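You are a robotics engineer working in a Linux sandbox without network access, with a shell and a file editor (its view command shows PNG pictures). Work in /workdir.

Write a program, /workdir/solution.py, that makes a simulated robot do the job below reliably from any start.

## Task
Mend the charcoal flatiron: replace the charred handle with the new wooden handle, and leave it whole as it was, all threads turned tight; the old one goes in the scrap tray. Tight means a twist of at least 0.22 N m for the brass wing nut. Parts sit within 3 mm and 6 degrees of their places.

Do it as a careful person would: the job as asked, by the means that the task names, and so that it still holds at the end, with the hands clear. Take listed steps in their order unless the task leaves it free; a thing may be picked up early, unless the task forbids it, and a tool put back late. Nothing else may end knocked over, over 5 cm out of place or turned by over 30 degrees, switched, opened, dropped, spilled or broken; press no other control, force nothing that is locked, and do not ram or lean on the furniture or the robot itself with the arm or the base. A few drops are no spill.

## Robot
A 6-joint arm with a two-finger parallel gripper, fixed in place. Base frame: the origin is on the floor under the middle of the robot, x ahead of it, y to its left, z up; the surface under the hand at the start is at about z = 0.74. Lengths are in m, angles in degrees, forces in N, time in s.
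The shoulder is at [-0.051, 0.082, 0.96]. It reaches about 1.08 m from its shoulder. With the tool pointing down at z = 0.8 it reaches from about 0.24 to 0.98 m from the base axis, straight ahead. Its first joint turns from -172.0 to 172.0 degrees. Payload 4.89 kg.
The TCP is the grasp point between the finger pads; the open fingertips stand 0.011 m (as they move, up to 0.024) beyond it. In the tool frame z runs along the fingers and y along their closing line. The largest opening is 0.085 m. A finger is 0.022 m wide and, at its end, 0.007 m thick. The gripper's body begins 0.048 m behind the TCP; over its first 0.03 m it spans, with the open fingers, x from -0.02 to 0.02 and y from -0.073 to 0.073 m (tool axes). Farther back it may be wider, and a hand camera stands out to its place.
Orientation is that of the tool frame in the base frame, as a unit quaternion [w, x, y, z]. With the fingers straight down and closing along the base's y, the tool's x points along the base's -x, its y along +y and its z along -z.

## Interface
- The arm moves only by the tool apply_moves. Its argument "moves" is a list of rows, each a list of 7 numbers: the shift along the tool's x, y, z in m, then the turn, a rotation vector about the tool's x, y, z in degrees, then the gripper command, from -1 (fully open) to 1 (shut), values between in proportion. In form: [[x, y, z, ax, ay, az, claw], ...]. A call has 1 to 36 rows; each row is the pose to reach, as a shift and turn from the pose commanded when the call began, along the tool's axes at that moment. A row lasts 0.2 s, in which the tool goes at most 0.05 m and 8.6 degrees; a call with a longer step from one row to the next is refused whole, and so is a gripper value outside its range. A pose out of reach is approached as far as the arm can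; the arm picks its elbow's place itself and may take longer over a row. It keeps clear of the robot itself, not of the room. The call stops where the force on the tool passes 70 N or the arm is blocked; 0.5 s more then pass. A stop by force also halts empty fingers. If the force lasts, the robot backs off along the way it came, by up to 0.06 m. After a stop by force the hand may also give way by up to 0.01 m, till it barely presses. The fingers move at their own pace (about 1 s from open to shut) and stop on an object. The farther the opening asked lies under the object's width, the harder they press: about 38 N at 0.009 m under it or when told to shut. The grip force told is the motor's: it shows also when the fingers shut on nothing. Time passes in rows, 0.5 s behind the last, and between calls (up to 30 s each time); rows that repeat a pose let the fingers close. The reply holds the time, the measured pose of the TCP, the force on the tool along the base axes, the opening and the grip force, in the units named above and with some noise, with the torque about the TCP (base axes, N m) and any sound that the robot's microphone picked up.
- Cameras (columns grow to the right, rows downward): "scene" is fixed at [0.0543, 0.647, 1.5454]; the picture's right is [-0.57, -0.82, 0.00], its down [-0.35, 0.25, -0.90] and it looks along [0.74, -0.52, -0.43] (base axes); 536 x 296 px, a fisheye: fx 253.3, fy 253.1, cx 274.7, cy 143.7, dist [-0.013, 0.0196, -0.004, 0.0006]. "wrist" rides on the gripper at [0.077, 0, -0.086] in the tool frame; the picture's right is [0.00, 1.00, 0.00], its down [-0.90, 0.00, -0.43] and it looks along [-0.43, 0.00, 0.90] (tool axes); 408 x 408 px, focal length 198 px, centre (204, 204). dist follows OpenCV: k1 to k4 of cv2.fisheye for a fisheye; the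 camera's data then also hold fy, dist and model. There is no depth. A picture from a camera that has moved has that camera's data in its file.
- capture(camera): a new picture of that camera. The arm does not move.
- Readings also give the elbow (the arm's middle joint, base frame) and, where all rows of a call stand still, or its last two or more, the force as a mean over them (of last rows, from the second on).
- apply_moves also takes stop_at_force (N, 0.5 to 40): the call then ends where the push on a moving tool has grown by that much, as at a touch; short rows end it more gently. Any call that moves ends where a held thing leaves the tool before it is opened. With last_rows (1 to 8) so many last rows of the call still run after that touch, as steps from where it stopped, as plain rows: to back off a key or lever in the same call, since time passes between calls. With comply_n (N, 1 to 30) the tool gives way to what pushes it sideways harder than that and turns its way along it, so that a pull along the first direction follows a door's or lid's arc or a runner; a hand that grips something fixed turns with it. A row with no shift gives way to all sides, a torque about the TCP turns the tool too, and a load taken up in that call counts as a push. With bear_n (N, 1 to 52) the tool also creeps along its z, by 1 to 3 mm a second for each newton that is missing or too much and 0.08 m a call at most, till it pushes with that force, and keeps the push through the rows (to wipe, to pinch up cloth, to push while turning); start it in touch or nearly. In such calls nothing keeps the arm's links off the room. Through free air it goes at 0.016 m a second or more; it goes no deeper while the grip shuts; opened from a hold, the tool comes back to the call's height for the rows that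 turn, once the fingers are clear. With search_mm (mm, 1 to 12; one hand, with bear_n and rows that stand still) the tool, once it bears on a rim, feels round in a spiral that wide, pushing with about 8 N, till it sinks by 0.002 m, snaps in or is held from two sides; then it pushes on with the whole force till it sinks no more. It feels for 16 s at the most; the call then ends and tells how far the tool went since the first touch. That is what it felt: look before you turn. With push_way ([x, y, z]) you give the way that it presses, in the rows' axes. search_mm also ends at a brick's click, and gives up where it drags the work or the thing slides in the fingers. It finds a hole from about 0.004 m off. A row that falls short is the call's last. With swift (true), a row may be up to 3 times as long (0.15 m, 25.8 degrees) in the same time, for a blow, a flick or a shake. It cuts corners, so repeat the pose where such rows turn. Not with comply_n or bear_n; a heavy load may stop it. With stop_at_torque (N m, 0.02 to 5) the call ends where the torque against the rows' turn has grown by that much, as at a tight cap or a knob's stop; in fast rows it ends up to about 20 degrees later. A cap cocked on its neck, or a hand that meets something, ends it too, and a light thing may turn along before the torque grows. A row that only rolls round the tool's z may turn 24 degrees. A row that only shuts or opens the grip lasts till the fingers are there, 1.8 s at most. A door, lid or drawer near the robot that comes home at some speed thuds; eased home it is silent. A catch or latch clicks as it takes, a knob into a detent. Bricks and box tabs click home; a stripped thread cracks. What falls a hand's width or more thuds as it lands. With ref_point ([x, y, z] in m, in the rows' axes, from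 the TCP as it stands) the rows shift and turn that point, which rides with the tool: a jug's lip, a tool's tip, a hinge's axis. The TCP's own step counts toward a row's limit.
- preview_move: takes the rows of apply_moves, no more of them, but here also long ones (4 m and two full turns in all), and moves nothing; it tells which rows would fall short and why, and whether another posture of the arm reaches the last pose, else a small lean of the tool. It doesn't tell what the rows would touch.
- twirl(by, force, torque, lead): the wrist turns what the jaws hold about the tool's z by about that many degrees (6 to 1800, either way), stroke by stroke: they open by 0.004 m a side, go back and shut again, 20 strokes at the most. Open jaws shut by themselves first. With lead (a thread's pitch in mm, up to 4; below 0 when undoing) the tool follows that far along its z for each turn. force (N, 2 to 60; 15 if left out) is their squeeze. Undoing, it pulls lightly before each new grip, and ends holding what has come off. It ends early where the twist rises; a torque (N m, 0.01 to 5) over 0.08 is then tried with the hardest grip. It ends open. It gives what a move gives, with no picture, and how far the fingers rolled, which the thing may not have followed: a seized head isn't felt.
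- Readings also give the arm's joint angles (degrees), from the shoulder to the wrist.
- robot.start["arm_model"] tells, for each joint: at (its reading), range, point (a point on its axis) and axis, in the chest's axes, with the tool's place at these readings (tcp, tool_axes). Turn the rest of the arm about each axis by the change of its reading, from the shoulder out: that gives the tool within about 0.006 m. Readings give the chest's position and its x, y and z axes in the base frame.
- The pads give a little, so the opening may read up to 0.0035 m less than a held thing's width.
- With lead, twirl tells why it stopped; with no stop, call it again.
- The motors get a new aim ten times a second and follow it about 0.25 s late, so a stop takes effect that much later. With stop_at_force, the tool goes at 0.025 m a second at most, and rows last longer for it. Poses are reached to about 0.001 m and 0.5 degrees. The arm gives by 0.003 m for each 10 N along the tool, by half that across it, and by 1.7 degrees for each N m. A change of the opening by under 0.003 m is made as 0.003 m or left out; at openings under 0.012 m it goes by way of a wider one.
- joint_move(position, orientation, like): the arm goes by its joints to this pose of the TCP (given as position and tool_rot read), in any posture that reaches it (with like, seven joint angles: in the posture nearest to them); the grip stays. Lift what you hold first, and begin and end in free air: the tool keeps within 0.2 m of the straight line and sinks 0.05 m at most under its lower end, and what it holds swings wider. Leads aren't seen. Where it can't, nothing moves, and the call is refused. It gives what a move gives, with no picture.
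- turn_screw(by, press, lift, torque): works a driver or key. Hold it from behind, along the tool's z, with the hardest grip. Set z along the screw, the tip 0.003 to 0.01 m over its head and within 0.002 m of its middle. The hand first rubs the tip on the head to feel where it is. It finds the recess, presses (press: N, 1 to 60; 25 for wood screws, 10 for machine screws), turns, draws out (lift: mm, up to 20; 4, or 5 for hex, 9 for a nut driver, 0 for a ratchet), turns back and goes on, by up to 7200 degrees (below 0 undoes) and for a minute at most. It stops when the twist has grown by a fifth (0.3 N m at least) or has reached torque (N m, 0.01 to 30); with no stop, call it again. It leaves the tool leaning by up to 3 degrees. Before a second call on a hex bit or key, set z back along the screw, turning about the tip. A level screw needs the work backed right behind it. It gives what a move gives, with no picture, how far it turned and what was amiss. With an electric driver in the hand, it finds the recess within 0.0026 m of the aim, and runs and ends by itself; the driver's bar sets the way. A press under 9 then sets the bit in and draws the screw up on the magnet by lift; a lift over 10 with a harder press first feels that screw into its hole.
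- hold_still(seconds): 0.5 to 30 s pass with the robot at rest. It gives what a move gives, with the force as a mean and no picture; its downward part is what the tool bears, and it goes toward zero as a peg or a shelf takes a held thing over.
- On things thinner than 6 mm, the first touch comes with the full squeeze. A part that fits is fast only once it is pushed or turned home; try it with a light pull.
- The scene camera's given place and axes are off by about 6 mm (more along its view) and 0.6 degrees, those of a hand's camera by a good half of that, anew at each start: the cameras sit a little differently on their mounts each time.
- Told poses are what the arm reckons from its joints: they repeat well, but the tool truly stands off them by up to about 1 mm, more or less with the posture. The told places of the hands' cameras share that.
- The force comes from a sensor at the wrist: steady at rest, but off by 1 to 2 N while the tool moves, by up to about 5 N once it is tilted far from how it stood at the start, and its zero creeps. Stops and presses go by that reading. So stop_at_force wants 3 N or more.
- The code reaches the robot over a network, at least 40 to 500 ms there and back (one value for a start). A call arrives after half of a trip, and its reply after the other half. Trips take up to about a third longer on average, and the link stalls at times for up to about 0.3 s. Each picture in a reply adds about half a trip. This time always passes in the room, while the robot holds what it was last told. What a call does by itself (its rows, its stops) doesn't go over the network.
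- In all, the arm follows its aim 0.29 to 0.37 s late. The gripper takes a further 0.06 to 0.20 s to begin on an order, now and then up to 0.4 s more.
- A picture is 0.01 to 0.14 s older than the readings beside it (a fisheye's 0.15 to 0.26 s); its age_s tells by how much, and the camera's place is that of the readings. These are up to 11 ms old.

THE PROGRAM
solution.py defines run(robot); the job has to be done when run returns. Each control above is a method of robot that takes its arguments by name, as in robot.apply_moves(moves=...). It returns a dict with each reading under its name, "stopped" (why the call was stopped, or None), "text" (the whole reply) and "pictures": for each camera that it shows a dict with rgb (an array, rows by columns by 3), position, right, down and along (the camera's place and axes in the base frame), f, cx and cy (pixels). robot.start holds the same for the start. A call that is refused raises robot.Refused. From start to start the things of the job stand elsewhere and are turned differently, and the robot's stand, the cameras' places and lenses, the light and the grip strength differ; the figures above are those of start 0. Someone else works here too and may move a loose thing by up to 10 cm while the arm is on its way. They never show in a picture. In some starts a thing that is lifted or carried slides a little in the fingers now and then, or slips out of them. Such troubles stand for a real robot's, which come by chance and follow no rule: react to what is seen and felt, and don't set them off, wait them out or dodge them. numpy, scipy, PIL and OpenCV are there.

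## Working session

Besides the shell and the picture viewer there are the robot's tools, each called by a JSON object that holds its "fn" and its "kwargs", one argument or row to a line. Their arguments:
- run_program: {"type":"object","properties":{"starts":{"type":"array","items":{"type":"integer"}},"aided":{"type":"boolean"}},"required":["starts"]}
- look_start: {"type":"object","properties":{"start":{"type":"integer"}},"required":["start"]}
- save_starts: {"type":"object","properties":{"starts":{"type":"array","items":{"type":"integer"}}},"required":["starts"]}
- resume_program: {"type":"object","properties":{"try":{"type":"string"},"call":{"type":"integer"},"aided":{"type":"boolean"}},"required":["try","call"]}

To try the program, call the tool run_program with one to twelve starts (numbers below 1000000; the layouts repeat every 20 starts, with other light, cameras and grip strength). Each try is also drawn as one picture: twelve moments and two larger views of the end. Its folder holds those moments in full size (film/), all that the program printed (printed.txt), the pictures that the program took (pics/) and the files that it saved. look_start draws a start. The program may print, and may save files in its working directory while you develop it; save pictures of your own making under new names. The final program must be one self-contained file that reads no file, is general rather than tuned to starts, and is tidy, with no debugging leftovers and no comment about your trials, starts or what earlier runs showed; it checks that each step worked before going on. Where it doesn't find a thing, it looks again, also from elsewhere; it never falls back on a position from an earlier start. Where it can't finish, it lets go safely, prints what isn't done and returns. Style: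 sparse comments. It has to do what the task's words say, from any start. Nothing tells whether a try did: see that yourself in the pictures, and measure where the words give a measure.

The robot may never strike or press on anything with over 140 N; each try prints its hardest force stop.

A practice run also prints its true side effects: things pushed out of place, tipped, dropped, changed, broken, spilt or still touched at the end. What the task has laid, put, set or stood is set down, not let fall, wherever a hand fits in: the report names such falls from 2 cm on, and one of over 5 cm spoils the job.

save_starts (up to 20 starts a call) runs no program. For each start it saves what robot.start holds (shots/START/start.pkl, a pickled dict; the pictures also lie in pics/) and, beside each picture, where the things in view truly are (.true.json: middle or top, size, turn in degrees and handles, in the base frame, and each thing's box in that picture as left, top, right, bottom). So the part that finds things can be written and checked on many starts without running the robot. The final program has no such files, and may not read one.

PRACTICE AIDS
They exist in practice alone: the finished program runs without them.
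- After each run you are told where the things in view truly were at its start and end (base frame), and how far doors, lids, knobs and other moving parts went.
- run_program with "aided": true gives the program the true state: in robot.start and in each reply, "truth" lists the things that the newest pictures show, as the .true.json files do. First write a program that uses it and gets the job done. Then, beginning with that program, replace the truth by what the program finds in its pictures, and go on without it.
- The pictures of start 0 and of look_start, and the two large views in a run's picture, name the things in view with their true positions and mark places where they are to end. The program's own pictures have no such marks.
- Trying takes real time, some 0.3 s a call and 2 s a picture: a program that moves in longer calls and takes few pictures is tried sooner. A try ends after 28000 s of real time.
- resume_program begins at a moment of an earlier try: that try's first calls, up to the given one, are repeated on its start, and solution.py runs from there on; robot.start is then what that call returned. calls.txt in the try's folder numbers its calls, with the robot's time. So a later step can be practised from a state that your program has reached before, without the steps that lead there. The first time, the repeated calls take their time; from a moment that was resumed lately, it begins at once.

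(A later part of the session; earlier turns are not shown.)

```bash
cd /workdir && ls && wc -l src/*.py && cat build.sh && cat src/a_vision.py
```

```text
aided_old.py
build.sh
cal0.py
colours.py
core.py
ds.py
dv.py
ed.py
fits.sh
lg.sh
lib0.py
lib1.py
lid0.py
mock.py
mont.py
my
nuts.py
nutshape.py
perview.py
pics
runs
shape_fit.py
shape_lid.py
shapes.py
shots
solution.py
src
src_v1
start0
studs.py
t1.py
t2.py
t3.py
t4.py
t5.py
t6.py
t7.py
t8.py
t9.py
t_cal.py
t_hue.py
t_post.py
t_spot.py
told.py
vis.py
vis0.py
x_drop.py
x_grip.py
x_probe.py
  382 src/a_vision.py
  166 src/b_arm.py
  444 src/c_bench.py
  336 src/d_job.py
   64 src/e_dev.py
 1392 total
#!/bin/bash
# usage: build.sh final | dev [extra.py]
cd /workdir
cat src/a_vision.py src/b_arm.py src/c_bench.py src/d_job.py > core.py
if [ "$1" = final ]; then cp core.py solution.py; else
python3 - "$2" <<'P'
import sys
d=open('src/e_dev.py').read()
if sys.argv[1]: d=d.replace('#EXTRA',open(sys.argv[1]).read())
open('solution.py','w').write(open('core.py').read()+d)
P
fi
python3 -c "import ast;ast.parse(open('solution.py').read())"; wc -l core.py
"""Replaces the flatiron's charred handle with the new one, guided by the wrist camera and by touch."""
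from contextlib import suppress
from itertools import chain, islice, product

import cv2
import numpy as np
from scipy.spatial.transform import Rotation

MM = 0.001
UP = np.array([0.0, 0.0, 1.0])


class Mishap(Exception):
    """A step went wrong and has to be begun again."""


# ---------------------------------------------------------------- geometry

def rotation(x, y, z):
    return cv2.Rodrigues(np.radians(np.array([x, y, z], float)))[0]


def rotation_vector(R):
    return np.degrees(Rotation.from_matrix(R).as_rotvec())


def bearing(v):
    return np.degrees(np.arctan2(v[1], v[0]))


def wrap(angle, period=360):
    return (angle + period / 2) % period - period / 2


def at_height(p, z):
    return np.array([p[0], p[1], z])


def apart(p, q):
    return np.hypot(p[0] - q[0], p[1] - q[1])


def ramp(x, zero, one):
    return np.clip((x - zero) / (one - zero), 0, 1)


class Pose:
    def __init__(self, R=np.eye(3), p=(0, 0, 0)):
        self.R, self.p = R, np.array(p, float)

    def __matmul__(self, other):
        return Pose(self.R @ other.R, self.world(other.p))

    def inverse(self):
        return Pose(self.R.T, -self.p @ self.R)

    def world(self, points):
        return np.asarray(points) @ self.R.T + self.p

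    def local(self, points):
        return (np.asarray(points) - self.p) @ self.R

    def raised(self, height):
        return Pose(self.R, self.p + height * UP)

    def backed(self, distance):
        return Pose(self.R, self.world([0, 0, -distance]))

    @property
    def yaw(self):
        return bearing(self.R[:, 0])

    @property
    def tilt(self):
        return np.degrees(np.arccos(np.clip(self.R[2, 2], -1, 1)))


def gap(a, b):
    """How far apart two poses are; a degree counts as 1.5 mm."""
    return np.linalg.norm(a.p - b.p) + 1.5 * MM * np.linalg.norm(rotation_vector(a.R.T @ b.R))


def level(yaw, p=(0, 0, 0)):
    return Pose(rotation(0, 0, yaw), p)


def tool_down(yaw, p=(0, 0, 0), lean=0):
    """The camera looks toward `yaw`; a positive lean raises it."""
    return Pose(rotation(0, 0, yaw) @ rotation(0, 180 + lean, 0), p)


# ---------------------------------------------------------------- the things (sizes in mm)

def box(x0, x1, y, z0, z1):
    return prism([(x0, y), (x1, y)], z0, z1)


def prism(half_outline, z0, z1):
    return np.array([[x, side * y, z] for x, y in half_outline for side in (-1, 1) for z in (z0, z1)], float)


def mirrored(points, x_signs=(-1, 1)):
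    return np.vstack([np.array(points, float) * [x, y, 1] for x in x_signs for y in (-1, 1)])


def disc(radius, z):
    a = np.arange(16) * np.pi / 8
    return np.column_stack([radius * np.cos(a), radius * np.sin(a), np.full(16, z)])


def colours(rgb):
    r, g, b = np.moveaxis(rgb, -1, 0)
    return (r - g) / (r + g + 4), (g - b) / (g + b + 4), (r + g + b) / 3


def teal(red, yellow, light):
    return ramp(red, -0.08, -0.14) * ramp(abs(yellow), 0.11, 0.07)


def brass(red, yellow, light):
    return ramp(yellow, 0.24, 0.36)


def lit_brass(red, yellow, light):
    return ramp(yellow, 0.24, 0.36) * ramp(red, 0.02, 0.07)


def wood(red, yellow, light):
    return ramp(red, 0.06, 0.10) * ramp(yellow, 0.37, 0.29)


def steel(red, yellow, light):
    return ramp(abs(red) + abs(yellow), 0.10, 0.05) * ramp(light, 65, 95)


def charcoal(red, yellow, light):
    return ramp(abs(red) + abs(yellow), 0.17, 0.10) * ramp(light, 95, 75)


class Shape:
    """Convex parts, a test of their colour, and the RGB directions in which their outline stands out."""

    def __init__(self, name, parts, colour=None, *hues):
        self.name, self.colour, self.hues = name, colour, np.float32(hues).T
        self.parts = [part * MM for part in parts]
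        self.low, self.high = (np.array([end(part, 0) for part in self.parts]) for end in (np.min, np.max))


class Body(Pose):
    def __init__(self, shape, pose):
        super().__init__(pose.R, pose.p)
        self.shape, self.support = shape, 0.0

    def corners(self):
        return self.world(np.vstack(self.shape.parts))

    def distance(self, points):
        q = self.local(points)[..., None, :]
        return np.linalg.norm(q - np.clip(q, self.shape.low, self.shape.high), axis=-1).min(-1)

    def covers(self, points, margin=0.0):
        return np.all(abs(self.local(points)[..., :2]) < self.shape.high.max(0)[:2] - margin)


# The iron's origin lies midway between the tops of its posts, x toward the nose; other things' lie at their foot.
IRON = Shape('flatiron', [prism([(-87.6, 29.7), (-83.5, 45.5), (-54, 51.3), (-14, 52.4), (26, 48.4), (62, 38),
                                 (95, 20.8), (120.1, 1.5)], -45.2, -43.6), box(-92.5, -88, 23.5, -48, -45)],
             lit_brass, (0.5, 0.5, -1))
FIXTURES = Shape('posts and latch', [box(97, 122, 12, -60, -20)] + [part + [x, 0, 0] for x in (-68, 68) for part in (
    box(-13, 13, 13, -44, -38), box(-9, 9, 9, -44, 16), box(-18, 18, 14, 16, 34))])
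HULL = Shape('hull', [box(x0, x1, y, -120, -43.6) for x0, x1, y in (
    (-94, -84, 42), (-84, 30, 53), (30, 50, 48), (50, 66, 42), (66, 82, 36), (82, 98, 28), (98, 121, 19))])
HANDLE_PARTS = [mirrored([(x, y, z) for x, y in ((81.1, 7), (79.7, 9.7), (77, 11)) for z in (0.2, 15.3)]),
                mirrored([(43, 10, 0), (41.6, 14.05, 4.5), (43, 14.05, 14.2), (43, 13.2, 17.7), (43.7, 10.5, 20.6),
                          (48.2, 11, 15.3), (48.9, 11, 0.2)])]
OLD = Shape('charred handle', HANDLE_PARTS, charcoal, (0, -1, 0))
NEW = Shape('new handle', HANDLE_PARTS, wood, (1, -1.3, 0.5), (0.1, -0.25, -0.25))
WING = [(x, 1.9, z) for x, z in ((6, 2.3), (14.7, 6.3), (17.7, 12.7), (17.4, 16.7), (13.6, 18.6), (6, 8.9))]
NUT = Shape('wing nut', [np.vstack([disc(7.9, 0), disc(6.35, 10)]), mirrored(WING, [1]), mirrored(WING, [-1])],
            brass, (0.2, 0.2, -1))
TRAY = Shape('scrap tray', [box(-60, 60, 110, 20, 24)], steel)
TRAY_WALLS = Shape('walls', [box(x - 3, x + 3, 111, 0, 24) for x in (-58, 58)]
                   + [box(-60, 60, 3, 0, 24) + [0, y, 0] for y in (-108, 108)])
BOARD = Shape('work board', [box(-318.1, 318.1, 128.3, 0, 0)], teal, (-1, 0.3, 0.7))

TABLE_GUESS = 0.74
BOARD_THICKNESS, POST_HEIGHT, LID_DROP, TRAY_FLOOR = 0.012, 0.120, 0.0436, 0.004
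STUDS, STUD_HEIGHT = (-0.068, 0.068), 0.023
HANDLE_END, HANDLE_TOP, HANDLE_WIDTH, HANDLE_HALF_LENGTH = 0.016, 0.0208, 0.028, 0.081
CORE = np.array([0, 0, HANDLE_TOP / 2])  # the middle of a handle, and about that of a nut
PITCH, THREAD_TURNS = 0.001, 6


# ---------------------------------------------------------------- vision

def hull_order(px):
    return cv2.convexHull(px.astype(np.float32), returnPoints=False)[:, 0]


def edge_normals(polygon):
    edge = np.roll(polygon, -1, 0) - polygon
    length = np.linalg.norm(edge, axis=1) + 1e-9
    return edge[:, ::-1] * [1, -1] / length[:, None], length


def outside(px, polygon):
    normals, _ = edge_normals(polygon)
    return (px @ normals.T - np.sum(normals * polygon, 1)).max(1)


class View:
    """A wrist picture, white-balanced on the board. `eye` is the camera's pose in the tool frame."""

    def __init__(self, picture, tool, opening, eye):
        self.tool, self.eye = tool, eye
        self.f, self.centre = picture['f'], np.array([picture['cx'], picture['cy']]) - 0.5
        self.rgb = picture['rgb'].astype(np.float32)
        board = self.rgb[teal(*colours(cv2.blur(self.rgb, (5, 5)))) > 0.9]
        if len(board) > 1000:
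            self.rgb *= np.float32([66, 100, 102.5]) / np.median(board, 0)
        out = [0, opening / MM / 2, 0]
        finger = [box(-11, 11, 4, -12, 25) + out + [0, 4, 0], box(-18, 18, 20, -48, -8) + out + [0, 20, 0]]
        hand = [part * [1, side, 1] for part in finger for side in (-1, 1)] + [box(-20, 20, 110, -70, -48)]
        self.screens = self.polygons(Body(Shape('hand', hand), tool))

    def project(self, points):
        q = (self.tool @ self.eye).local(points)
        return self.centre + self.f * q[:, :2] / np.maximum(q[:, 2:], 0.005)

    def cast(self, px, z):
        camera = self.tool @ self.eye
        rays = np.column_stack([(px - self.centre) / self.f, np.ones(len(px))]) @ camera.R.T
        return camera.p + rays * (z - camera.p[2]) / np.minimum(rays[:, 2:], -0.05)

    def polygons(self, body):
        return [px[hull_order(px)] for px in (self.project(body.world(part)) for part in body.shape.parts)]

    def masked(self, image, hidden_by):
        image, hidden = np.float32(image), np.zeros(image.shape, np.uint8)
        for polygon in self.screens + [polygon for body in hidden_by for polygon in self.polygons(body)]:
            cv2.fillConvexPoly(hidden, np.int32(np.clip(polygon, -9999, 9999)), 1)
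        return image * (1 - cv2.dilate(hidden, np.ones((5, 5))))

    def likeness(self, colour, hidden_by=()):
        return self.masked(colour(*colours(cv2.GaussianBlur(self.rgb, (0, 0), 0.8))), hidden_by)

    def sample(self, image, points):
        px = self.project(points.reshape(-1, 3)).astype(np.float32).reshape(*points.shape[:2], 2)
        return cv2.remap(image, px[..., 0], px[..., 1], cv2.INTER_LINEAR)

    def spots(self, shape, near, span, least, hidden_by=()):
        """Rough level poses within `span` (x, y) of `near` where the shape's footprint has its colour, best first."""
        size = max(np.linalg.norm(part[:, :2], axis=1).max() for part in shape.parts)
        cell, heights = min(size / 14, 0.003), shape.parts[0][:, 2]
        x, y = np.meshgrid(*(np.arange(-half - size, half + size, cell) for half in span))
        plane = near.world(np.stack([x, y, 0 * x + (2 * heights.max() + heights.min()) / 3], -1))
        plan = self.sample(self.likeness(shape.colour, hidden_by), plane)
        half, score, yaws = int(size / cell) + 6, np.zeros_like(plan), np.zeros_like(plan)
        for yaw in range(0, 180, 5):
            footprint = np.zeros((2 * half + 1, 2 * half + 1), np.float32)
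            for part in shape.parts:
                px = level(yaw).world(part)[:, :2] / cell + half
                cv2.fillConvexPoly(footprint, np.int32(16 * px[hull_order(px)]), 1, shift=4)
            rim = cv2.dilate(footprint, np.ones((11, 11))) - cv2.dilate(footprint, np.ones((3, 3)))
            match = cv2.filter2D(plan, -1, footprint / footprint.sum() - rim / rim.sum())
            yaws[match > score] = yaw
            score = np.maximum(score, match)
        score[(abs(x) > span[0]) | (abs(y) > span[1])] = 0
        for _ in range(6):
            i = np.unravel_index(score.argmax(), score.shape)
            if score[i] > least:
                yield Body(shape, near @ level(yaws[i], [x[i], y[i], 0]))
            score[np.hypot(x - x[i], y - y[i]) < 1.4 * size] = 0

    def outline(self, body, screens):
        """Points on the body's visible outline, in its own frame, with their outward normals in the picture."""
        polygons, points, normals = self.polygons(body), [], []
        for k, part in enumerate(body.shape.parts):
            corners = part[hull_order(self.project(body.world(part)))]
            normal, length = edge_normals(polygons[k])
            run = np.r_[0, np.cumsum(length)]
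            s = np.linspace(0, run[-1], int(np.clip(run[-1] / 2, 12, 400)))[1:-1]
            j = np.searchsorted(run, s) - 1
            t = ((s - run[j]) / length[j])[:, None]
            on_edge = corners[j] * (1 - t) + np.roll(corners, -1, 0)[j] * t
            px = self.project(body.world(on_edge))
            seen = np.all((px > 4) & (px < np.array(self.rgb.shape[1::-1]) - 5), 1)
            for other in polygons[:k] + polygons[k + 1:]:
                seen &= outside(px, other) > -0.3
            for screen in screens:
                seen &= outside(px, screen) > 2
            points.append(on_edge[seen])
            normals.append(normal[j][seen])
        return np.vstack(points), np.vstack(normals)

    def edges(self, px, normals, hues, reach):
        """Where one of the hues falls most steeply along each normal, and how steeply."""
        s, profile = np.arange(-reach - 1, reach + 1.1, 0.5), 0
        for side in (-1, 0, 1):
            at = np.float32((px + side * normals[:, ::-1] * [1, -1])[:, None] + s[:, None] * normals[:, None])
            profile += cv2.remap(self.rgb, at[..., 0], at[..., 1], cv2.INTER_LINEAR, None, cv2.BORDER_REPLICATE) / 3
        fall, s = ((profile[:, :-4] + profile[:, 1:-3] - profile[:, 3:-1] - profile[:, 4:]) @ hues).max(-1), s[2:-2]
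        i = np.clip(np.argmax(fall * (1 - 0.3 * (s / reach) ** 2), 1), 1, len(s) - 2)
        a, b, c = (fall[np.arange(len(px)), i + k] for k in (-1, 0, 1))
        offset = s[i] + 0.5 * np.clip(0.5 * (a - c) / np.minimum(a - 2 * b + c, -1e-3), -1, 1)
        return px + offset[:, None] * normals, b


def fit(views, bodies, slack, reaches=(7, 4, 2.5, 2), axes=np.eye(3)):
    """Moves bodies till their outlines lie on the pictures' edges; `support` is the share that then does.

    `bodies` run from front to back. `slack` holds, for those that may move (the camera may be one), the
    likely error along and about the axes, in mm and degrees.
    """
    start = {body: Pose(body.R, body.p) for body in slack}
    x = np.zeros(6 * len(slack))

    def misfit(x, marks):
        for body, d in zip(slack, x.reshape(-1, 6)):
            d = d * slack[body]
            body.R, body.p = rotation(*axes @ d[3:]) @ start[body].R, start[body].p + axes @ d[:3] * MM
        return np.concatenate([[]] + [np.sum((view.project(body.world(points)) - found) * normals, 1)
                                      for view, body, points, normals, found in marks])

    for reach in reaches:
        marks, expected = [], dict.fromkeys(slack, 5)
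        for view in views:
            screens = list(view.screens)
            for body in bodies:
                points, normals = view.outline(body, screens) if body in slack else ([], [])
                if len(points):
                    found, strength = view.edges(view.project(body.world(points)), normals, body.shape.hues, reach)
                    clear = strength > 14
                    marks.append((view, body, points[clear], normals[clear], found[clear]))
                    expected[body] += len(points)
                screens += view.polygons(body)
        for _ in range(4):
            r = misfit(x, marks)
            J = np.column_stack([(misfit(x + 0.01 * e, marks) - r) / 0.01 for e in np.eye(len(x))])
            weighted = J.T / (1 + (5 * r / reach) ** 2)
            x -= np.linalg.solve(weighted @ J + np.eye(len(x)), weighted @ r + x)
        misfit(x, marks)
    for body in slack:
        body.support = np.sum(abs(misfit(x, [mark for mark in marks if mark[1] is body])) < 0.7) / expected[body]


def best_fit(views, shape, guesses, slack, hidden_by=(), **options):
    bodies = [Body(shape, guess) for guess in guesses]
    for body in bodies:
        fit(views, [*hidden_by, body], {body: slack}, **options)
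    return max(bodies, key=lambda body: body.support, default=Body(shape, Pose()))


def trace_handle(views, handle, hidden_by):
    """Shifts and turns a handle till its middle line has its colour in all views, from end to end and no farther."""
    images = [cv2.GaussianBlur(view.likeness(handle.shape.colour, hidden_by), (0, 0), 3) for view in views]
    along, random = np.linspace(-1.35, 1.35, 37), np.random.default_rng(0)
    weights = np.where(abs(along) < 1, 1, -2)
    mean, spread = np.r_[handle.world(CORE), handle.R[:, 0]], np.diag([0.025] * 3 + [0.3] * 3) ** 2
    for _ in range(14):
        lines = random.multivariate_normal(mean, spread, 3000)
        lines[:, 3:] /= np.linalg.norm(lines[:, 3:], axis=1)[:, None]
        points = lines[:, None, :3] + HANDLE_HALF_LENGTH * along[:, None] * lines[:, None, 3:]
        score = sum(view.sample(image, points) @ weights for view, image in zip(views, images))
        best = lines[np.argsort(-score)[:80]]
        mean, spread = best.mean(0), 1.5 * np.cov(best.T)
    R = Rotation.align_vectors([mean[3:]], [handle.R[:, 0]])[0].as_matrix() @ handle.R
    return Pose(R, mean[:3] - R @ CORE)


def rolled(handle, angle):
    R = rotation(angle, 0, 0)
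    return handle @ Pose(R, CORE - R @ CORE)


def resting_nuts():
    """The ways that a wing nut comes to rest round the origin: on its foot, on its side, on its wings."""
    for tilt, roll in ((0, 0), (97, 15), (97, -15), (121, 0), (180, 0)):
        R = rotation(tilt, 0, 0) @ rotation(0, 0, roll)
        corners = Body(NUT, Pose(R)).corners()
        rest = Pose(R, -at_height(R @ [0, 0, 0.008], corners[:, 2].min()))
        yield from (level(yaw) @ rest for yaw in range(0, 360 if tilt % 180 else 180, 20))
```

```bash
cd /workdir && cat src/b_arm.py
```

```text
# ---------------------------------------------------------------- the arm

SHUT, PINCH, WIDE, WIDER, FULL = 0.0, 0.026, 0.047, 0.056, 0.085
FINGERTIP, PADS = 0.024, np.array([0, 0, 0.015])
ROLL_LIMIT = 168


def jaw(width):
    return float(np.clip(1 - 2 * width / FULL, -1, 1))


def roll_steps(start, end):
    return np.linspace(start, end, int(abs(end - start) / 23) + 2)[1:]


def between(a, b, step=0.04, extra_turn=0, bow=np.zeros(3)):
    """The poses from a to b, a row apart, on a line that bends out by `bow`."""
    turn = wrap(b.yaw - a.yaw) + extra_turn
    rest = rotation_vector(a.R.T @ rotation(0, 0, -turn) @ b.R)
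    length = np.linalg.norm(b.p - a.p) + np.pi * np.linalg.norm(bow)
    n = int(max(length / step, (abs(turn) + np.linalg.norm(rest)) / 8.2)) + 1
    for t in np.arange(1, n + 1) / n:
        yield Pose(rotation(0, 0, t * turn) @ a.R @ rotation(*t * rest),
                   a.p + t * (b.p - a.p) + np.sin(np.pi * t) * bow)


def hand_balls(width):
    """Rows of x, y, z and radius that fill the fingers, the gripper and its camera."""
    half = width / MM / 2
    tip = FINGERTIP / MM - 13 * ((half - 6) / 36.5) ** 2
    finger = [(half + 4, tip - 5, 5), (half + 4, tip - 18, 5), (half + 6, tip - 31, 7), (half + 18, tip - 46, 12),
              (half / 2 + 42, -55, 13), (57, -78, 14), (20, -66, 16)]
    body = [(0, 0, -105, 40), (0, 0, -150, 42), (0, 0, -195, 45), (0, 0, -242, 58), (77, 0, -92, 28), (45, 0, -115, 25)]
    return np.array([(x, side * y, z, r) for y, z, r in finger for x in (-6, 6) for side in (-1, 1)] + body) * MM


class Arm:
    """Keeps track of the commanded pose (`aim`), which the rows of each call start from."""

    def __init__(self, robot):
        self.robot, self.reading = robot, robot.start
        self.aim, self.width, self.zero = self.tool, FULL, np.zeros(3)
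        self.shoulder = np.add(robot.start['chest position'], robot.start['arm_model']['point'][0])
        picture = robot.start['pictures']['wrist']
        axes = Rotation.from_matrix(np.column_stack([picture[key] for key in ('right', 'down', 'along')]))
        self.eye = self.tool.inverse() @ Pose(axes.as_matrix(), picture['position'])

    @property
    def tool(self):
        w, x, y, z = self.reading['tool_rot']
        return Pose(Rotation.from_quat([x, y, z, w]).as_matrix(), self.reading['position'])

    @property
    def force(self):
        return self.reading.get('mean force', self.reading['contact_force']) - self.zero

    @property
    def twist(self):
        return self.reading['moment'][2]

    @property
    def wrist(self):
        return self.reading['joint angles'][-1]

    @property
    def opening(self):
        return self.reading['opening']

    @property
    def gripping(self):
        return self.reading['grip_force'] > 10 and self.opening > 0.003

    def tare(self):
        self.zero = self.zero + self.force

    def posture(self, pose):
        """The places of the first wrist joint and of the forearm's end, and the last joint's angle."""
        z = pose.R[:, 2]
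        wrist = pose.p - 0.242 * z - self.shoulder
        swing = bearing(wrist) - np.degrees(np.arcsin(0.1333 / max(np.hypot(*wrist[:2]), 0.14)))
        across = level(swing).R[:, 1]
        link = np.cross(z, across) / np.linalg.norm(np.cross(z, across))
        angle = np.degrees(np.arctan2(z @ np.cross(pose.R[:, 0], link), -link @ pose.R[:, 0]))
        joint = self.shoulder + wrist - 0.0997 * link
        return joint, joint - 0.1333 * across, angle

    def roll_at(self, pose):
        return self.posture(pose)[2]

    def reaches(self, pose, spare=0.004, spare_roll=6):
        _, end, angle = self.posture(pose)
        swing, span = bearing(end - self.shoulder), np.linalg.norm(end - self.shoulder)
        clear_of_stand = swing > -107 and apart(end, self.shoulder) > np.interp(swing, (40, 55, 100), (0.23, 0.28, 0.35))
        return clear_of_stand and span < 0.807 - spare and abs(angle) < ROLL_LIMIT + 4 - spare_roll

    def balls(self, pose, width):
        balls = hand_balls(width)
        return np.vstack([pose.world(balls[:, :3]), self.posture(pose)[:2]]), np.r_[balls[:, 3], 0.065, 0.065]

    def run(self, rows, **options):
        """Returns why a call with options was stopped, if it was."""
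        self.reading = self.robot.apply_moves(moves=[[*map(float, row[:6]), jaw(row[6])] for row in rows], **options)
        *last, self.width = rows[-1]
        shift, stopped = np.array(last[:3], float), self.reading['stopped']
        if not stopped:
            self.aim = self.aim @ Pose(rotation(*last[3:]), shift)
        elif "row's line" in self.reading['text'] and shift @ shift > MM ** 2:
            done = shift @ self.aim.local(self.tool.p) / (shift @ shift)
            self.aim = self.aim @ Pose(rotation(*done * np.array(last[3:])), done * shift)
        else:
            self.aim = self.tool
        if stopped and not options:
            raise Mishap(stopped)
        return stopped

    def follow(self, path, width=None, **options):
        width, start = self.width if width is None else width, self.aim
        for part in np.array_split(path, (len(path) + 19) // 20):
            way, steps = [self.aim, *part], [self.aim.inverse() @ pose for pose in part]
            if stopped := self.run([[*step.p, *rotation_vector(step.R), width] for step in steps], **options):
                return stopped
            if not options and gap(self.aim, self.tool) > 0.012:
                self.aim = self.tool
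                reached = np.argmin([gap(pose, self.aim) for pose in way])
                self.move(way[max(reached - 2, 0)], step=0.005, stop_at_force=8)
                raise Mishap('the arm fell short')
        if np.linalg.norm(self.aim.p - start.p) > 0.03 and not options:
            drift = self.aim.inverse() @ self.tool
            self.aim = self.aim @ Pose(rotation(*rotation_vector(drift.R) / 4), drift.p / 4)

    def move(self, pose, width=None, step=0.04, settle=0, **options):
        return self.follow([*between(self.aim, pose, step)] + [pose] * settle, width, **options)

    def roll(self, angle, settle=0):
        self.run([[0, 0, 0, 0, 0, a, self.width] for a in [*roll_steps(0, angle)] + [angle] * settle])

    def jaws(self, width):
        self.run([[0, 0, 0, 0, 0, 0, width]] * 3)

    def bear(self, force, limit):
        """Steps down till the tool bears this force, or up if it is a pull; False if it doesn't within the limit."""
        for _ in range(round(limit / (1.5 * MM))):
            if self.force[2] / force > 1:
                break
            self.move(self.aim.raised(-np.sign(force) * 1.5 * MM), settle=3)
        return self.force[2] / force > 1

    def touch(self, depth, force=2.5, step=1.5 * MM):
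        """Lowers the tool by at most `depth`, till it bears on something."""
        goal, held = self.aim.raised(-depth), self.gripping
        for _ in range(5):
            self.move(goal, step=step, settle=2, stop_at_force=force + 1.5)
            if held and not self.gripping:
                raise Mishap('the held thing slipped out')
            if self.bear(force, 4.5 * MM):
                return True
            if self.aim.p[2] < goal.p[2] + MM:
                break
        return False

    def look(self):
        self.reading = self.robot.hold_still(seconds=0.5)
        picture = self.robot.capture(camera='wrist')['pictures']['wrist']
        return View(picture, self.tool, self.opening, self.eye)
```

```bash
cd /workdir && cat src/c_bench.py
```

```text
# ---------------------------------------------------------------- finding, picking and placing

LOOSE = (8, 8, 8, 8, 8, 8)
BOARD_SURROUNDS = (0.49, 0.30)


def low_grip(yaw, lean=0, p=(0, 0, 0)):
    """The tool with its pads over a point of a surface and its fingertips just clear of it."""
    R = tool_down(yaw, lean=lean).R
    dip = FINGERTIP * np.cos(np.radians(lean)) + 0.011 * abs(np.sin(np.radians(lean)))
    return Pose(R, at_height(-R @ PADS, dip + 0.002) + p)


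def base_of(body, up=UP):
    """The frame of the face that a thing would lie on, in the thing's own frame."""
    if body.shape is NUT:
        return Pose()
    roll = max((0, 90, 180, 270), key=lambda roll: body.R @ rotation(roll, 0, 0) @ UP @ up)
    return rolled(Pose(), roll) @ Pose(p=(HANDLE_TOP - HANDLE_WIDTH) / 2 * UP * (roll % 180 > 0))


def centre(body):
    return body.world(CORE)


def stands(handle):
    return abs(handle.R[2, 0]) > 0.95


def squared(held):
    """The pads centre a thing and turn it till one of its axes lies along their closing line."""
    axis = held.R[:, np.argmax(abs(held.R[1]))]
    R = Rotation.align_vectors([[0, np.sign(axis[1]), 0]], [axis])[0].as_matrix() @ held.R
    return Pose(R, held.world(CORE) * [1, 0, 1] - R @ CORE)


def straightened(tool, point):
    """Takes a slight lean out of a tool pose, about a point in the tool frame."""
    if tool.tilt < 177:
        return tool
    upright = tool_down(tool.yaw + 180)
    return Pose(upright.R, tool.world(point) - upright.world(point))


def eased(tool):
    return tool if tool.tilt > 148 else tool_down(tool.yaw + 180, tool.p)


class Bench:
    """What is known of the things on the table, and the hand's ways of seeing and moving them."""

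    def __init__(self, robot):
        self.arm = Arm(robot)
        self.iron = self.board = self.tray = None
        self.loose = []
        self.held = None  # a body in the tool frame

    def stud(self, x, height=HANDLE_END):
        return self.iron.world([x, 0, height])

    def fittings(self, iron):
        return [Body(NUT, iron @ Pose(p=[x, 0, HANDLE_END])) for x in STUDS] + [Body(OLD, iron)]

    def bulk(self):
        return [Body(HULL, self.iron), Body(FIXTURES, self.iron)]

    def hiding(self, body):
        return self.bulk() if body.p[2] < self.iron.p[2] - LID_DROP - 0.015 else []

    def outward(self):
        across = self.iron.R[:, 1]
        return across * np.sign(across @ (self.iron.p - self.arm.shoulder))

    def floor_at(self, p):
        step = TRAY_FLOOR if self.tray and self.tray.covers(p) else 0 if self.board.covers(p) else -BOARD_THICKNESS
        return at_height(p, self.board.p[2] + step)

    def others(self, body):
        return [other for other in self.loose
                if not body or other.shape is not body.shape or (body.shape is NUT and apart(other.p, body.p) > 0.02)]

    def note(self, body):
        self.loose = self.others(body) + [body]

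    # ------------------------------------------------------------ getting about

    def clearance(self, points, besides=None):
        things = self.bulk() + self.others(besides) + ([Body(TRAY_WALLS, self.tray)] if self.tray else [])
        return np.min([thing.distance(points) for thing in things], 0)

    def room(self, tool, width, besides=None):
        """The least gaps from the hand and its load to the things around, and to the table or board."""
        points, radii = self.arm.balls(tool, width)
        if not self.board:
            return 1, tool.p[2] - TABLE_GUESS - 0.25
        floor = np.minimum(points[:, 2] - self.board.p[2] + BOARD_THICKNESS, self.board.distance(points)) - radii
        if self.held:
            line = np.linspace(-1, 1, 9)[:, None] * [self.held.shape.high[:, 0].max() - 0.012, 0, 0] + CORE
            points, radii = np.vstack([points, (tool @ self.held).world(line)]), np.r_[radii, [0.015] * 9]
        return np.min(self.clearance(points, besides) - radii), floor.min()

    def passable(self, tool, width):
        arm = self.arm
        if self.held and tool.world(self.held.corners())[:, 2].min() < self.board.p[2] + 0.025:
            return False
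        reached = arm.reaches(tool, 0, 0) or apart(tool.p, arm.aim.p) < 0.1 and not arm.reaches(arm.aim, 0, 0)
        return reached and min(self.room(tool, width)) > 0.025

    def travel(self, goal, width=None):
        """Up, across and down to the goal, by the lowest way that is clear."""
        arm, start = self.arm, self.arm.aim
        if gap(start, goal) < 0.025:
            return arm.move(goal, width)
        widest = max(arm.opening, width or 0)
        ends = [[end for end in (pose.raised(0.02 * k) for k in range(16))
                 if all(self.passable(step, widest) for step in [end, *between(end, eased(end))])]
                for pose in (start, goal)]
        inward = level(bearing(arm.shoulder - (start.p + goal.p) / 2)).R[:, 0]
        bows = (0 * UP, 0.04 * UP, 0.04 * UP + 0.15 * inward)
        for a, b in sorted(product(*ends), key=lambda pair: pair[0].p[2] + pair[1].p[2]):
            for extra_turn, bow in product((0, -360 * np.sign(wrap(b.yaw - a.yaw))), bows):
                across = [*between(eased(a), eased(b), 0.04, extra_turn, bow)]
                if all(self.passable(step, widest) for step in across):
                    if a.p[2] > start.p[2]:
                        arm.move(a)
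                    arm.follow([*between(a, eased(a)), *across, *between(eased(b), b)], width)
                    if b.p[2] > goal.p[2]:
                        arm.move(goal)
                    return
        raise Mishap('there is no clear way for the hand')

    def choose(self, options, width, besides=None):
        """Of (cost, tool poses, anything more), the cheapest that the hand gets to, if there is one."""
        best, least = None, np.inf
        for option in sorted(options, key=lambda option: option[0]):
            cost, tools = option[:2]
            if cost >= least:
                break
            way = [tool.backed(back).raised(lift) for back, lift in ((0, 0), (0.025, 0), (0.05, 0), (0.05, 0.06))
                   for tool in tools]
            if all(self.arm.reaches(pose) for pose in way):
                things, floor = np.min([self.room(pose, width, besides) for pose in way], 0)
                stretched = not all(self.arm.reaches(pose, 0.03) for pose in way)
                cost += 40 * max(0, 0.015 - things) + stretched + np.ptp([self.arm.roll_at(t) for t in tools]) / 400
                if things > 0 and floor > -0.001 and cost < least:
                    best, least = option[1:], cost
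        return best

    # ------------------------------------------------------------ looking

    def look_from(self, yaw, p, width=FULL):
        """Looks down from as near to this place as the arm reaches."""
        arm, pose = self.arm, tool_down(yaw, p)
        for _ in range(60):
            if abs(arm.roll_at(pose)) > ROLL_LIMIT - 2:
                pose = pose @ level(-15 * np.sign(arm.roll_at(pose)))
            elif not arm.reaches(pose):
                pose.p[:2] += 0.02 * (arm.shoulder - pose.p)[:2] * np.sign(apart(pose.p, arm.shoulder) - 0.55)
        self.travel(pose, width)
        return arm.look()

    def look_at(self, point, yaw, slant, distance):
        """Looks at a point toward about this yaw and slant from the vertical, along a free line of sight."""
        options = []
        for swing, tip, back in product(range(-180, 180, 20), {slant, min(slant, 30), 15, 0}, (0, 0.04, 0.09, 0.15)):
            sight = rotation(0, 0, yaw + swing) @ rotation(0, -tip, 0) @ UP * (distance + back)
            tool = tool_down(yaw + swing, lean=min(0, 20 - tip))
            tool.p = point + sight - tool.R @ self.arm.eye.p
            blocked = Body(HULL, self.iron).distance(point + np.linspace(0.1, 1, 20)[:, None] * sight).min() < 0.003
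            options.append((abs(swing) / 90 + abs(slant - tip) / 40 + 6 * back + 3 * blocked, [tool]))
        if not (best := self.choose(options, FULL)):
            raise Mishap('there is no place to look from')
        self.travel(best[0][0], FULL)
        return self.arm.look()

    def spot_iron(self, view, near, span, height_slack):
        spots = [view.spots(IRON, level(yaw, near), (span, span), 0.3) for yaw in (0, 180)]
        for iron in chain([Body(IRON, self.iron)] if self.iron else [], *spots):
            fit([view], self.fittings(iron) + [iron], {iron: (10, 10, height_slack, 0, 0, 8)}, (10, 6, 4))
            fit([view], self.fittings(iron) + [iron], {iron: (3, 3, height_slack, 0, 0, 2)}, (4, 2))
            if iron.support > 0.7:
                return iron

    def find_iron(self):
        arm, board_height = self.arm, TABLE_GUESS + BOARD_THICKNESS
        sweep, view = bearing(arm.aim.p - arm.shoulder), arm.look()
        for k in range(12):
            rows, columns = np.nonzero(view.likeness(teal) > 0.8)
            if len(rows) > 200 and k % 4 < 3:
                place = np.median(view.cast(np.column_stack([columns, rows]), board_height), 0)
            else:
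                sweep += 45 if sweep < 90 else -200
                place = level(sweep, arm.shoulder).world([0.6, 0, 0])
            self.swing_to(bearing(place - arm.shoulder))
            view = self.look_from(bearing(place - arm.shoulder), at_height(place, TABLE_GUESS + 0.3))
            if iron := self.spot_iron(view, at_height(view.tool.p, board_height + POST_HEIGHT), 0.3, 20):
                self.iron = iron
                return True
        raise Mishap('no flatiron is in sight')

    def swing_to(self, direction):
        """Goes round the shoulder, not across it."""
        arm = self.arm
        while abs(left := direction - bearing(arm.aim.p - arm.shoulder)) > 60:
            turn = level(50 * np.sign(left), arm.shoulder)
            self.travel(turn @ Pose(arm.aim.R, arm.aim.p - arm.shoulder))

    def overview(self, along=0.0, across=0.0):
        outward = self.outward()
        return self.look_from(bearing(outward), self.iron.world([along, 0, 0.168]) + (across - 0.03) * outward)

    def survey(self, height_slack=0):
        """Looks over the board and notes where the iron, the board and the things on it are."""
        view = self.overview()
        iron = self.spot_iron(view, self.iron.p, 0.2, height_slack)
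        if not iron:
            height = self.iron.p[2]
            self.find_iron()
            self.iron.p[2] = height
            raise Mishap('the flatiron was not in its place')
        self.iron, floor = iron, iron.raised(-POST_HEIGHT)
        guesses = islice(view.spots(BOARD, floor, (0.2, 0.2), 0.2), 1)
        board = best_fit([view], BOARD, guesses, (20, 20, 0, 0, 0, 8), self.bulk(), reaches=(14, 8, 4, 2))
        self.board = board if board.support > 0.6 else self.board
        if not self.board:
            raise Mishap('the work board was not made out')
        self.tray = next(self.detect(view, TRAY, 0.45), self.tray)
        if not any(stands(body) or self.seated(body) for body in self.loose if body.shape is NEW):
            for handle in islice(self.detect(view, NEW), 1):
                self.note(handle)
        for nut in self.detect(view, NUT):
            self.note(nut)
        return view

    def overviews(self):
        yield self.survey()
        for along, across in ((0.2, 0), (0.15, 0.14), (-0.15, 0.14), (-0.2, 0), (-0.1, -0.14), (0.15, -0.14)):
            yield self.overview(along, across)

    def detect(self, view, shape, least=0.28):
        handles = [body for body in self.loose if body.shape is NEW and shape is NUT]
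        return view.spots(shape, self.board, BOARD_SURROUNDS, least, self.bulk() + handles)

    def track_iron(self, view, in_front=()):
        iron = Body(IRON, self.iron)
        fit([view], [*in_front, *self.fittings(iron), iron], {iron: (2, 2, 0, 0, 0, 1)})
        if iron.support < 0.6:
            raise Mishap('the flatiron has moved')
        self.iron = iron

    def calibrate(self):
        """Finds the camera's true pose on the hand from four views, and the iron's height by touch."""
        arm = self.arm
        views = [self.survey(height_slack=20)]
        iron, board = self.iron, self.board
        for wrist, x in ((-135, -0.06), (-45, 0.06), (45, 0.06), (135, -0.06)):
            place = self.stud(x, 0.085)
            views.append(self.look_from(arm.roll_at(tool_down(0, place)) - wrist, place))
        bodies = self.fittings(iron) + [iron, board]
        fit(views, bodies, {iron: (8, 8, 8, 0, 0, 3), board: (8, 8, 8, 0, 0, 3), arm.eye: (5, 5, 2, 1, 1, 1)})
        above = Pose(arm.aim.R, self.stud(0, 0.085))
        arm.move(above, SHUT)
        arm.move(Pose(above.R, self.stud(0, HANDLE_TOP + FINGERTIP + 0.018)), settle=3)
        arm.tare()
        touched = arm.touch(0.036)
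        height = arm.tool.p[2] - HANDLE_TOP - FINGERTIP - 0.0004
        arm.move(above)
        if touched:
            iron.p[2], board.p[2] = height, height - POST_HEIGHT
            fit(views, bodies, {iron: (8, 8, 0, 0, 0, 3), board: (8, 8, 0, 0, 0, 3), arm.eye: (5, 5, 9, 1, 1, 1)})
        if not touched or iron.support < 0.8:
            raise Mishap('the views and the touch do not agree')
        self.loose = [Body(OLD, iron)]
        return True

    def seated(self, handle):
        ends = self.iron.local(handle.world([[x, 0, 0] for x in STUDS]))
        return handle.tilt < 12 and np.all(abs(abs(ends) - [STUDS[1], 0, 0]) < 3 * MM)

    def examine_handle(self, handle):
        """Looks at a handle from two sides, which tells its pose and which way up it lies."""
        away = bearing(handle.p - self.arm.shoulder)
        yaw = away + wrap(bearing(handle.R[:, 2 if stands(handle) else 0]) - away, 180)
        views = [self.look_at(centre(handle), yaw + side, 45, 0.18) for side in (-60, 60)]
        traced = trace_handle(views, handle, self.hiding(handle))
        guesses = [rolled(pose, angle) for pose in (traced, handle) for angle in range(0, 360, 45)]
        return best_fit(views, handle.shape, guesses, LOOSE, self.hiding(traced))

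    def find_handle(self, shape):
        """Examines the likeliest places first, looking over the board from ever new sides."""
        tried = []
        for view in self.overviews():
            guesses = [body for body in self.loose if body.shape is shape] + list(self.detect(view, shape))
            for drop in (0, LID_DROP):
                guesses += islice(view.spots(shape, self.iron.raised(-drop), (0.07, 0.05), 0.3), 1)
            fitted = [best_fit([view], shape, [guess], LOOSE, self.hiding(guess)) for guess in guesses]
            for _, guess in sorted(zip(fitted, guesses), key=lambda pair: -pair[0].support)[:3]:
                if all(np.linalg.norm(centre(guess) - p) > 0.02 for p in tried):
                    tried.append(centre(guess))
                    handle = self.examine_handle(guess)
                    if handle.support > 0.68:
                        self.note(handle)
                        return handle
        raise Mishap(f'the {shape.name} is not in sight')

    def examine_nut(self, rough):
        """Looks closely at a brass spot and gives the nut there, if there is one."""
        away = bearing(rough.p - self.arm.shoulder)
        views = [self.look_at(rough.p, away - 40, 25, 0.15)]
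        self.loose = self.others(rough)
        for spot in views[0].spots(NUT, Pose(p=self.floor_at(rough.p)), (0.025, 0.025), 0.25, self.bulk()):
            views.append(self.look_at(spot.p, away + 40, 25, 0.15))
            guesses = [Pose(p=self.floor_at(spot.p)) @ rest for rest in resting_nuts()]
            self.note(best_fit(views, NUT, guesses, (4, 4, 0.3, 0, 0, 12), self.bulk()))
            return self.loose[-1]

    def nut_on_lid(self):
        return None

    def nut_on(self, x, view):
        guesses = [level(self.iron.yaw + yaw, self.stud(x, HANDLE_END + lift))
                   for yaw in range(0, 180, 20) for lift in (0, 0.005)]
        nut = best_fit([view], NUT, guesses, (0.4, 0.4, 2, 0, 0, 12), reaches=(5, 3, 2))
        return nut if nut.support > 0.4 else None

    def look_at_stud(self, x):
        view = self.look_from(bearing(self.outward()), self.stud(x, 0.07), WIDE)
        self.arm.tare()
        self.track_iron(view)
        return self.nut_on(x, view)

    def look_at_held(self):
        """Measures how the held thing sits in the fingers now."""
        arm, held = self.arm, self.held
        view = arm.look()
        if not arm.gripping:
            raise Mishap(f'the {held.shape.name} slipped out')
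        arm.tare()
        pads, slide = Pose(p=PADS), 0.003 if held.shape is NUT else 0.008
        seen = Body(held.shape, Pose())
        for shifts, leans in (([0], [0]), (range(-4, 5), [0, -10, 10, -22, 22])):
            guesses = [view.tool @ pads @ Pose(rotation(0, lean, 0), [slide * shift, 0, 0]) @ pads.inverse() @ held
                       for shift in shifts for lean in leans]
            other = best_fit([view], held.shape, guesses, (4, 1, 3, 0, 4, 1.5), axes=view.tool.R)
            seen = other if other.support > seen.support + 0.06 else seen
            if seen.support > 0.8:
                break
        if seen.support < 0.48:
            raise Mishap(f'the {held.shape.name} was not made out in the fingers')
        self.held = Body(held.shape, view.tool.inverse() @ seen)
        return view, seen

    # ------------------------------------------------------------ picking and placing

    def take(self, body, tool, shut, blind=False):
        """Grips the body with the tool at this pose, after a last look from just above it, and lifts it."""
        arm = self.arm
        self.travel(tool.backed(0.05), WIDER if blind else WIDE)
        if not blind:
            seen = best_fit([arm.look()], body.shape, [body], (3, 3, 0.3, 0, 0, 4), self.hiding(body))
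            if seen.support < 0.45 or apart(seen.p, body.p) > 0.008:
                raise Mishap(f'the {body.shape.name} has moved')
            turn = level(rotation_vector(seen.R @ body.R.T)[2], at_height(centre(seen), centre(body)[2]))
            tool, body = turn @ Pose(tool.R, tool.p - centre(body)), seen
            arm.move(tool.backed(0.045))
        arm.move(tool, step=0.004, stop_at_force=6)
        if np.linalg.norm(arm.aim.p - tool.p) > 0.012:
            raise Mishap(f'the fingers met something beside the {body.shape.name}')
        arm.jaws(shut)
        if not arm.gripping:
            raise Mishap(f'the fingers missed the {body.shape.name}')
        held = arm.tool.inverse() @ body
        self.held, self.loose = Body(body.shape, held if blind else squared(held)), self.others(body)
        self.lift()

    def lift(self):
        arm = self.arm
        way = arm.aim.raised(0.03) if arm.aim.tilt > 145 else arm.aim.backed(0.04)
        if stopped := arm.move(way, step=0.005, stop_at_force=12):
            raise Mishap(stopped)

    def set_down(self, tool):
        """Lowers the held thing onto what lies under it at this pose of the tool, and lets go."""
        arm = self.arm
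        self.travel(tool.raised(0.035))
        arm.move(tool.raised(0.03), settle=3)
        arm.tare()
        if not arm.touch(0.055, step=2.5 * MM):
            raise Mishap('nothing was felt under the held thing')
        placed = Body(self.held.shape, arm.tool @ self.held)
        if arm.tool.p[2] > tool.p[2] + 0.008:
            self.loose.append(Body(NUT, Pose(p=self.floor_at(placed.p))))
            raise Mishap('the held thing touched too early')
        self.let_go()
        self.note(placed)
        return placed

    def let_go(self):
        arm, self.held = self.arm, None
        arm.move(arm.aim.raised(0.7 * MM))
        arm.jaws(max(WIDE, arm.opening))
        arm.move(arm.aim.backed(0.06), step=0.012)

    def natural_grip(self):
        """The tool in the frame of the surface that the held thing will lie on."""
        return (self.held @ base_of(self.held, -UP)).inverse()

    def put_aside(self, grip=None, regrips=()):
        """Sets the held thing on an open part of the board, with the tool at `grip` over the place."""
        arm, grip, options = self.arm, grip or self.natural_grip(), []
        corners = Body(self.held.shape, grip @ self.held).corners() * [1, 1, 0]
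        outline = np.vstack([corners[hull_order(corners[:, :2] / MM)], np.zeros(3)])
        for x, y, yaw in product(np.linspace(-0.29, 0.29, 25), np.linspace(-0.1, 0.1, 7), range(0, 360, 30)):
            place = self.board @ level(yaw, [x, y, 0])
            footprint, tool = place.world(outline), place @ grip
            if self.board.covers(footprint, 0.008) and not (self.tray and self.tray.covers(place.p)):
                cost = (10 * max(0, 0.085 - self.clearance(footprint).min()) + apart(place.p, arm.aim.p)
                        + apart(place.p, arm.shoulder) + abs(arm.roll_at(tool) - arm.wrist) / 2000)
                options.append((cost, [tool] + [place @ regrip for regrip in regrips]))
        if not (best := self.choose(options, WIDE)):
            raise Mishap(f'there is no free place for the {self.held.shape.name}')
        self.set_down(best[0][0])

    def withdraw(self):
        """Puts down what the hand holds and takes the hand clear."""
        arm, troubles = self.arm, (Mishap, self.arm.robot.Refused)
        for _ in range(3):
            with suppress(*troubles):
                if self.held and arm.gripping:
                    self.lift()
                    with suppress(Mishap):
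                        self.look_at_held()
                    if arm.gripping:
                        self.put_aside()
        with suppress(*troubles):
            if self.held and arm.gripping:
                arm.touch(arm.aim.p[2] - self.board.p[2], step=0.004)
        self.held = None
        with suppress(*troubles):
            arm.jaws(max(WIDE, arm.opening))
            if self.iron and arm.aim.p[2] < self.stud(0, 0.08)[2]:
                arm.move(arm.aim.backed(0.05), step=0.005, stop_at_force=12)
```

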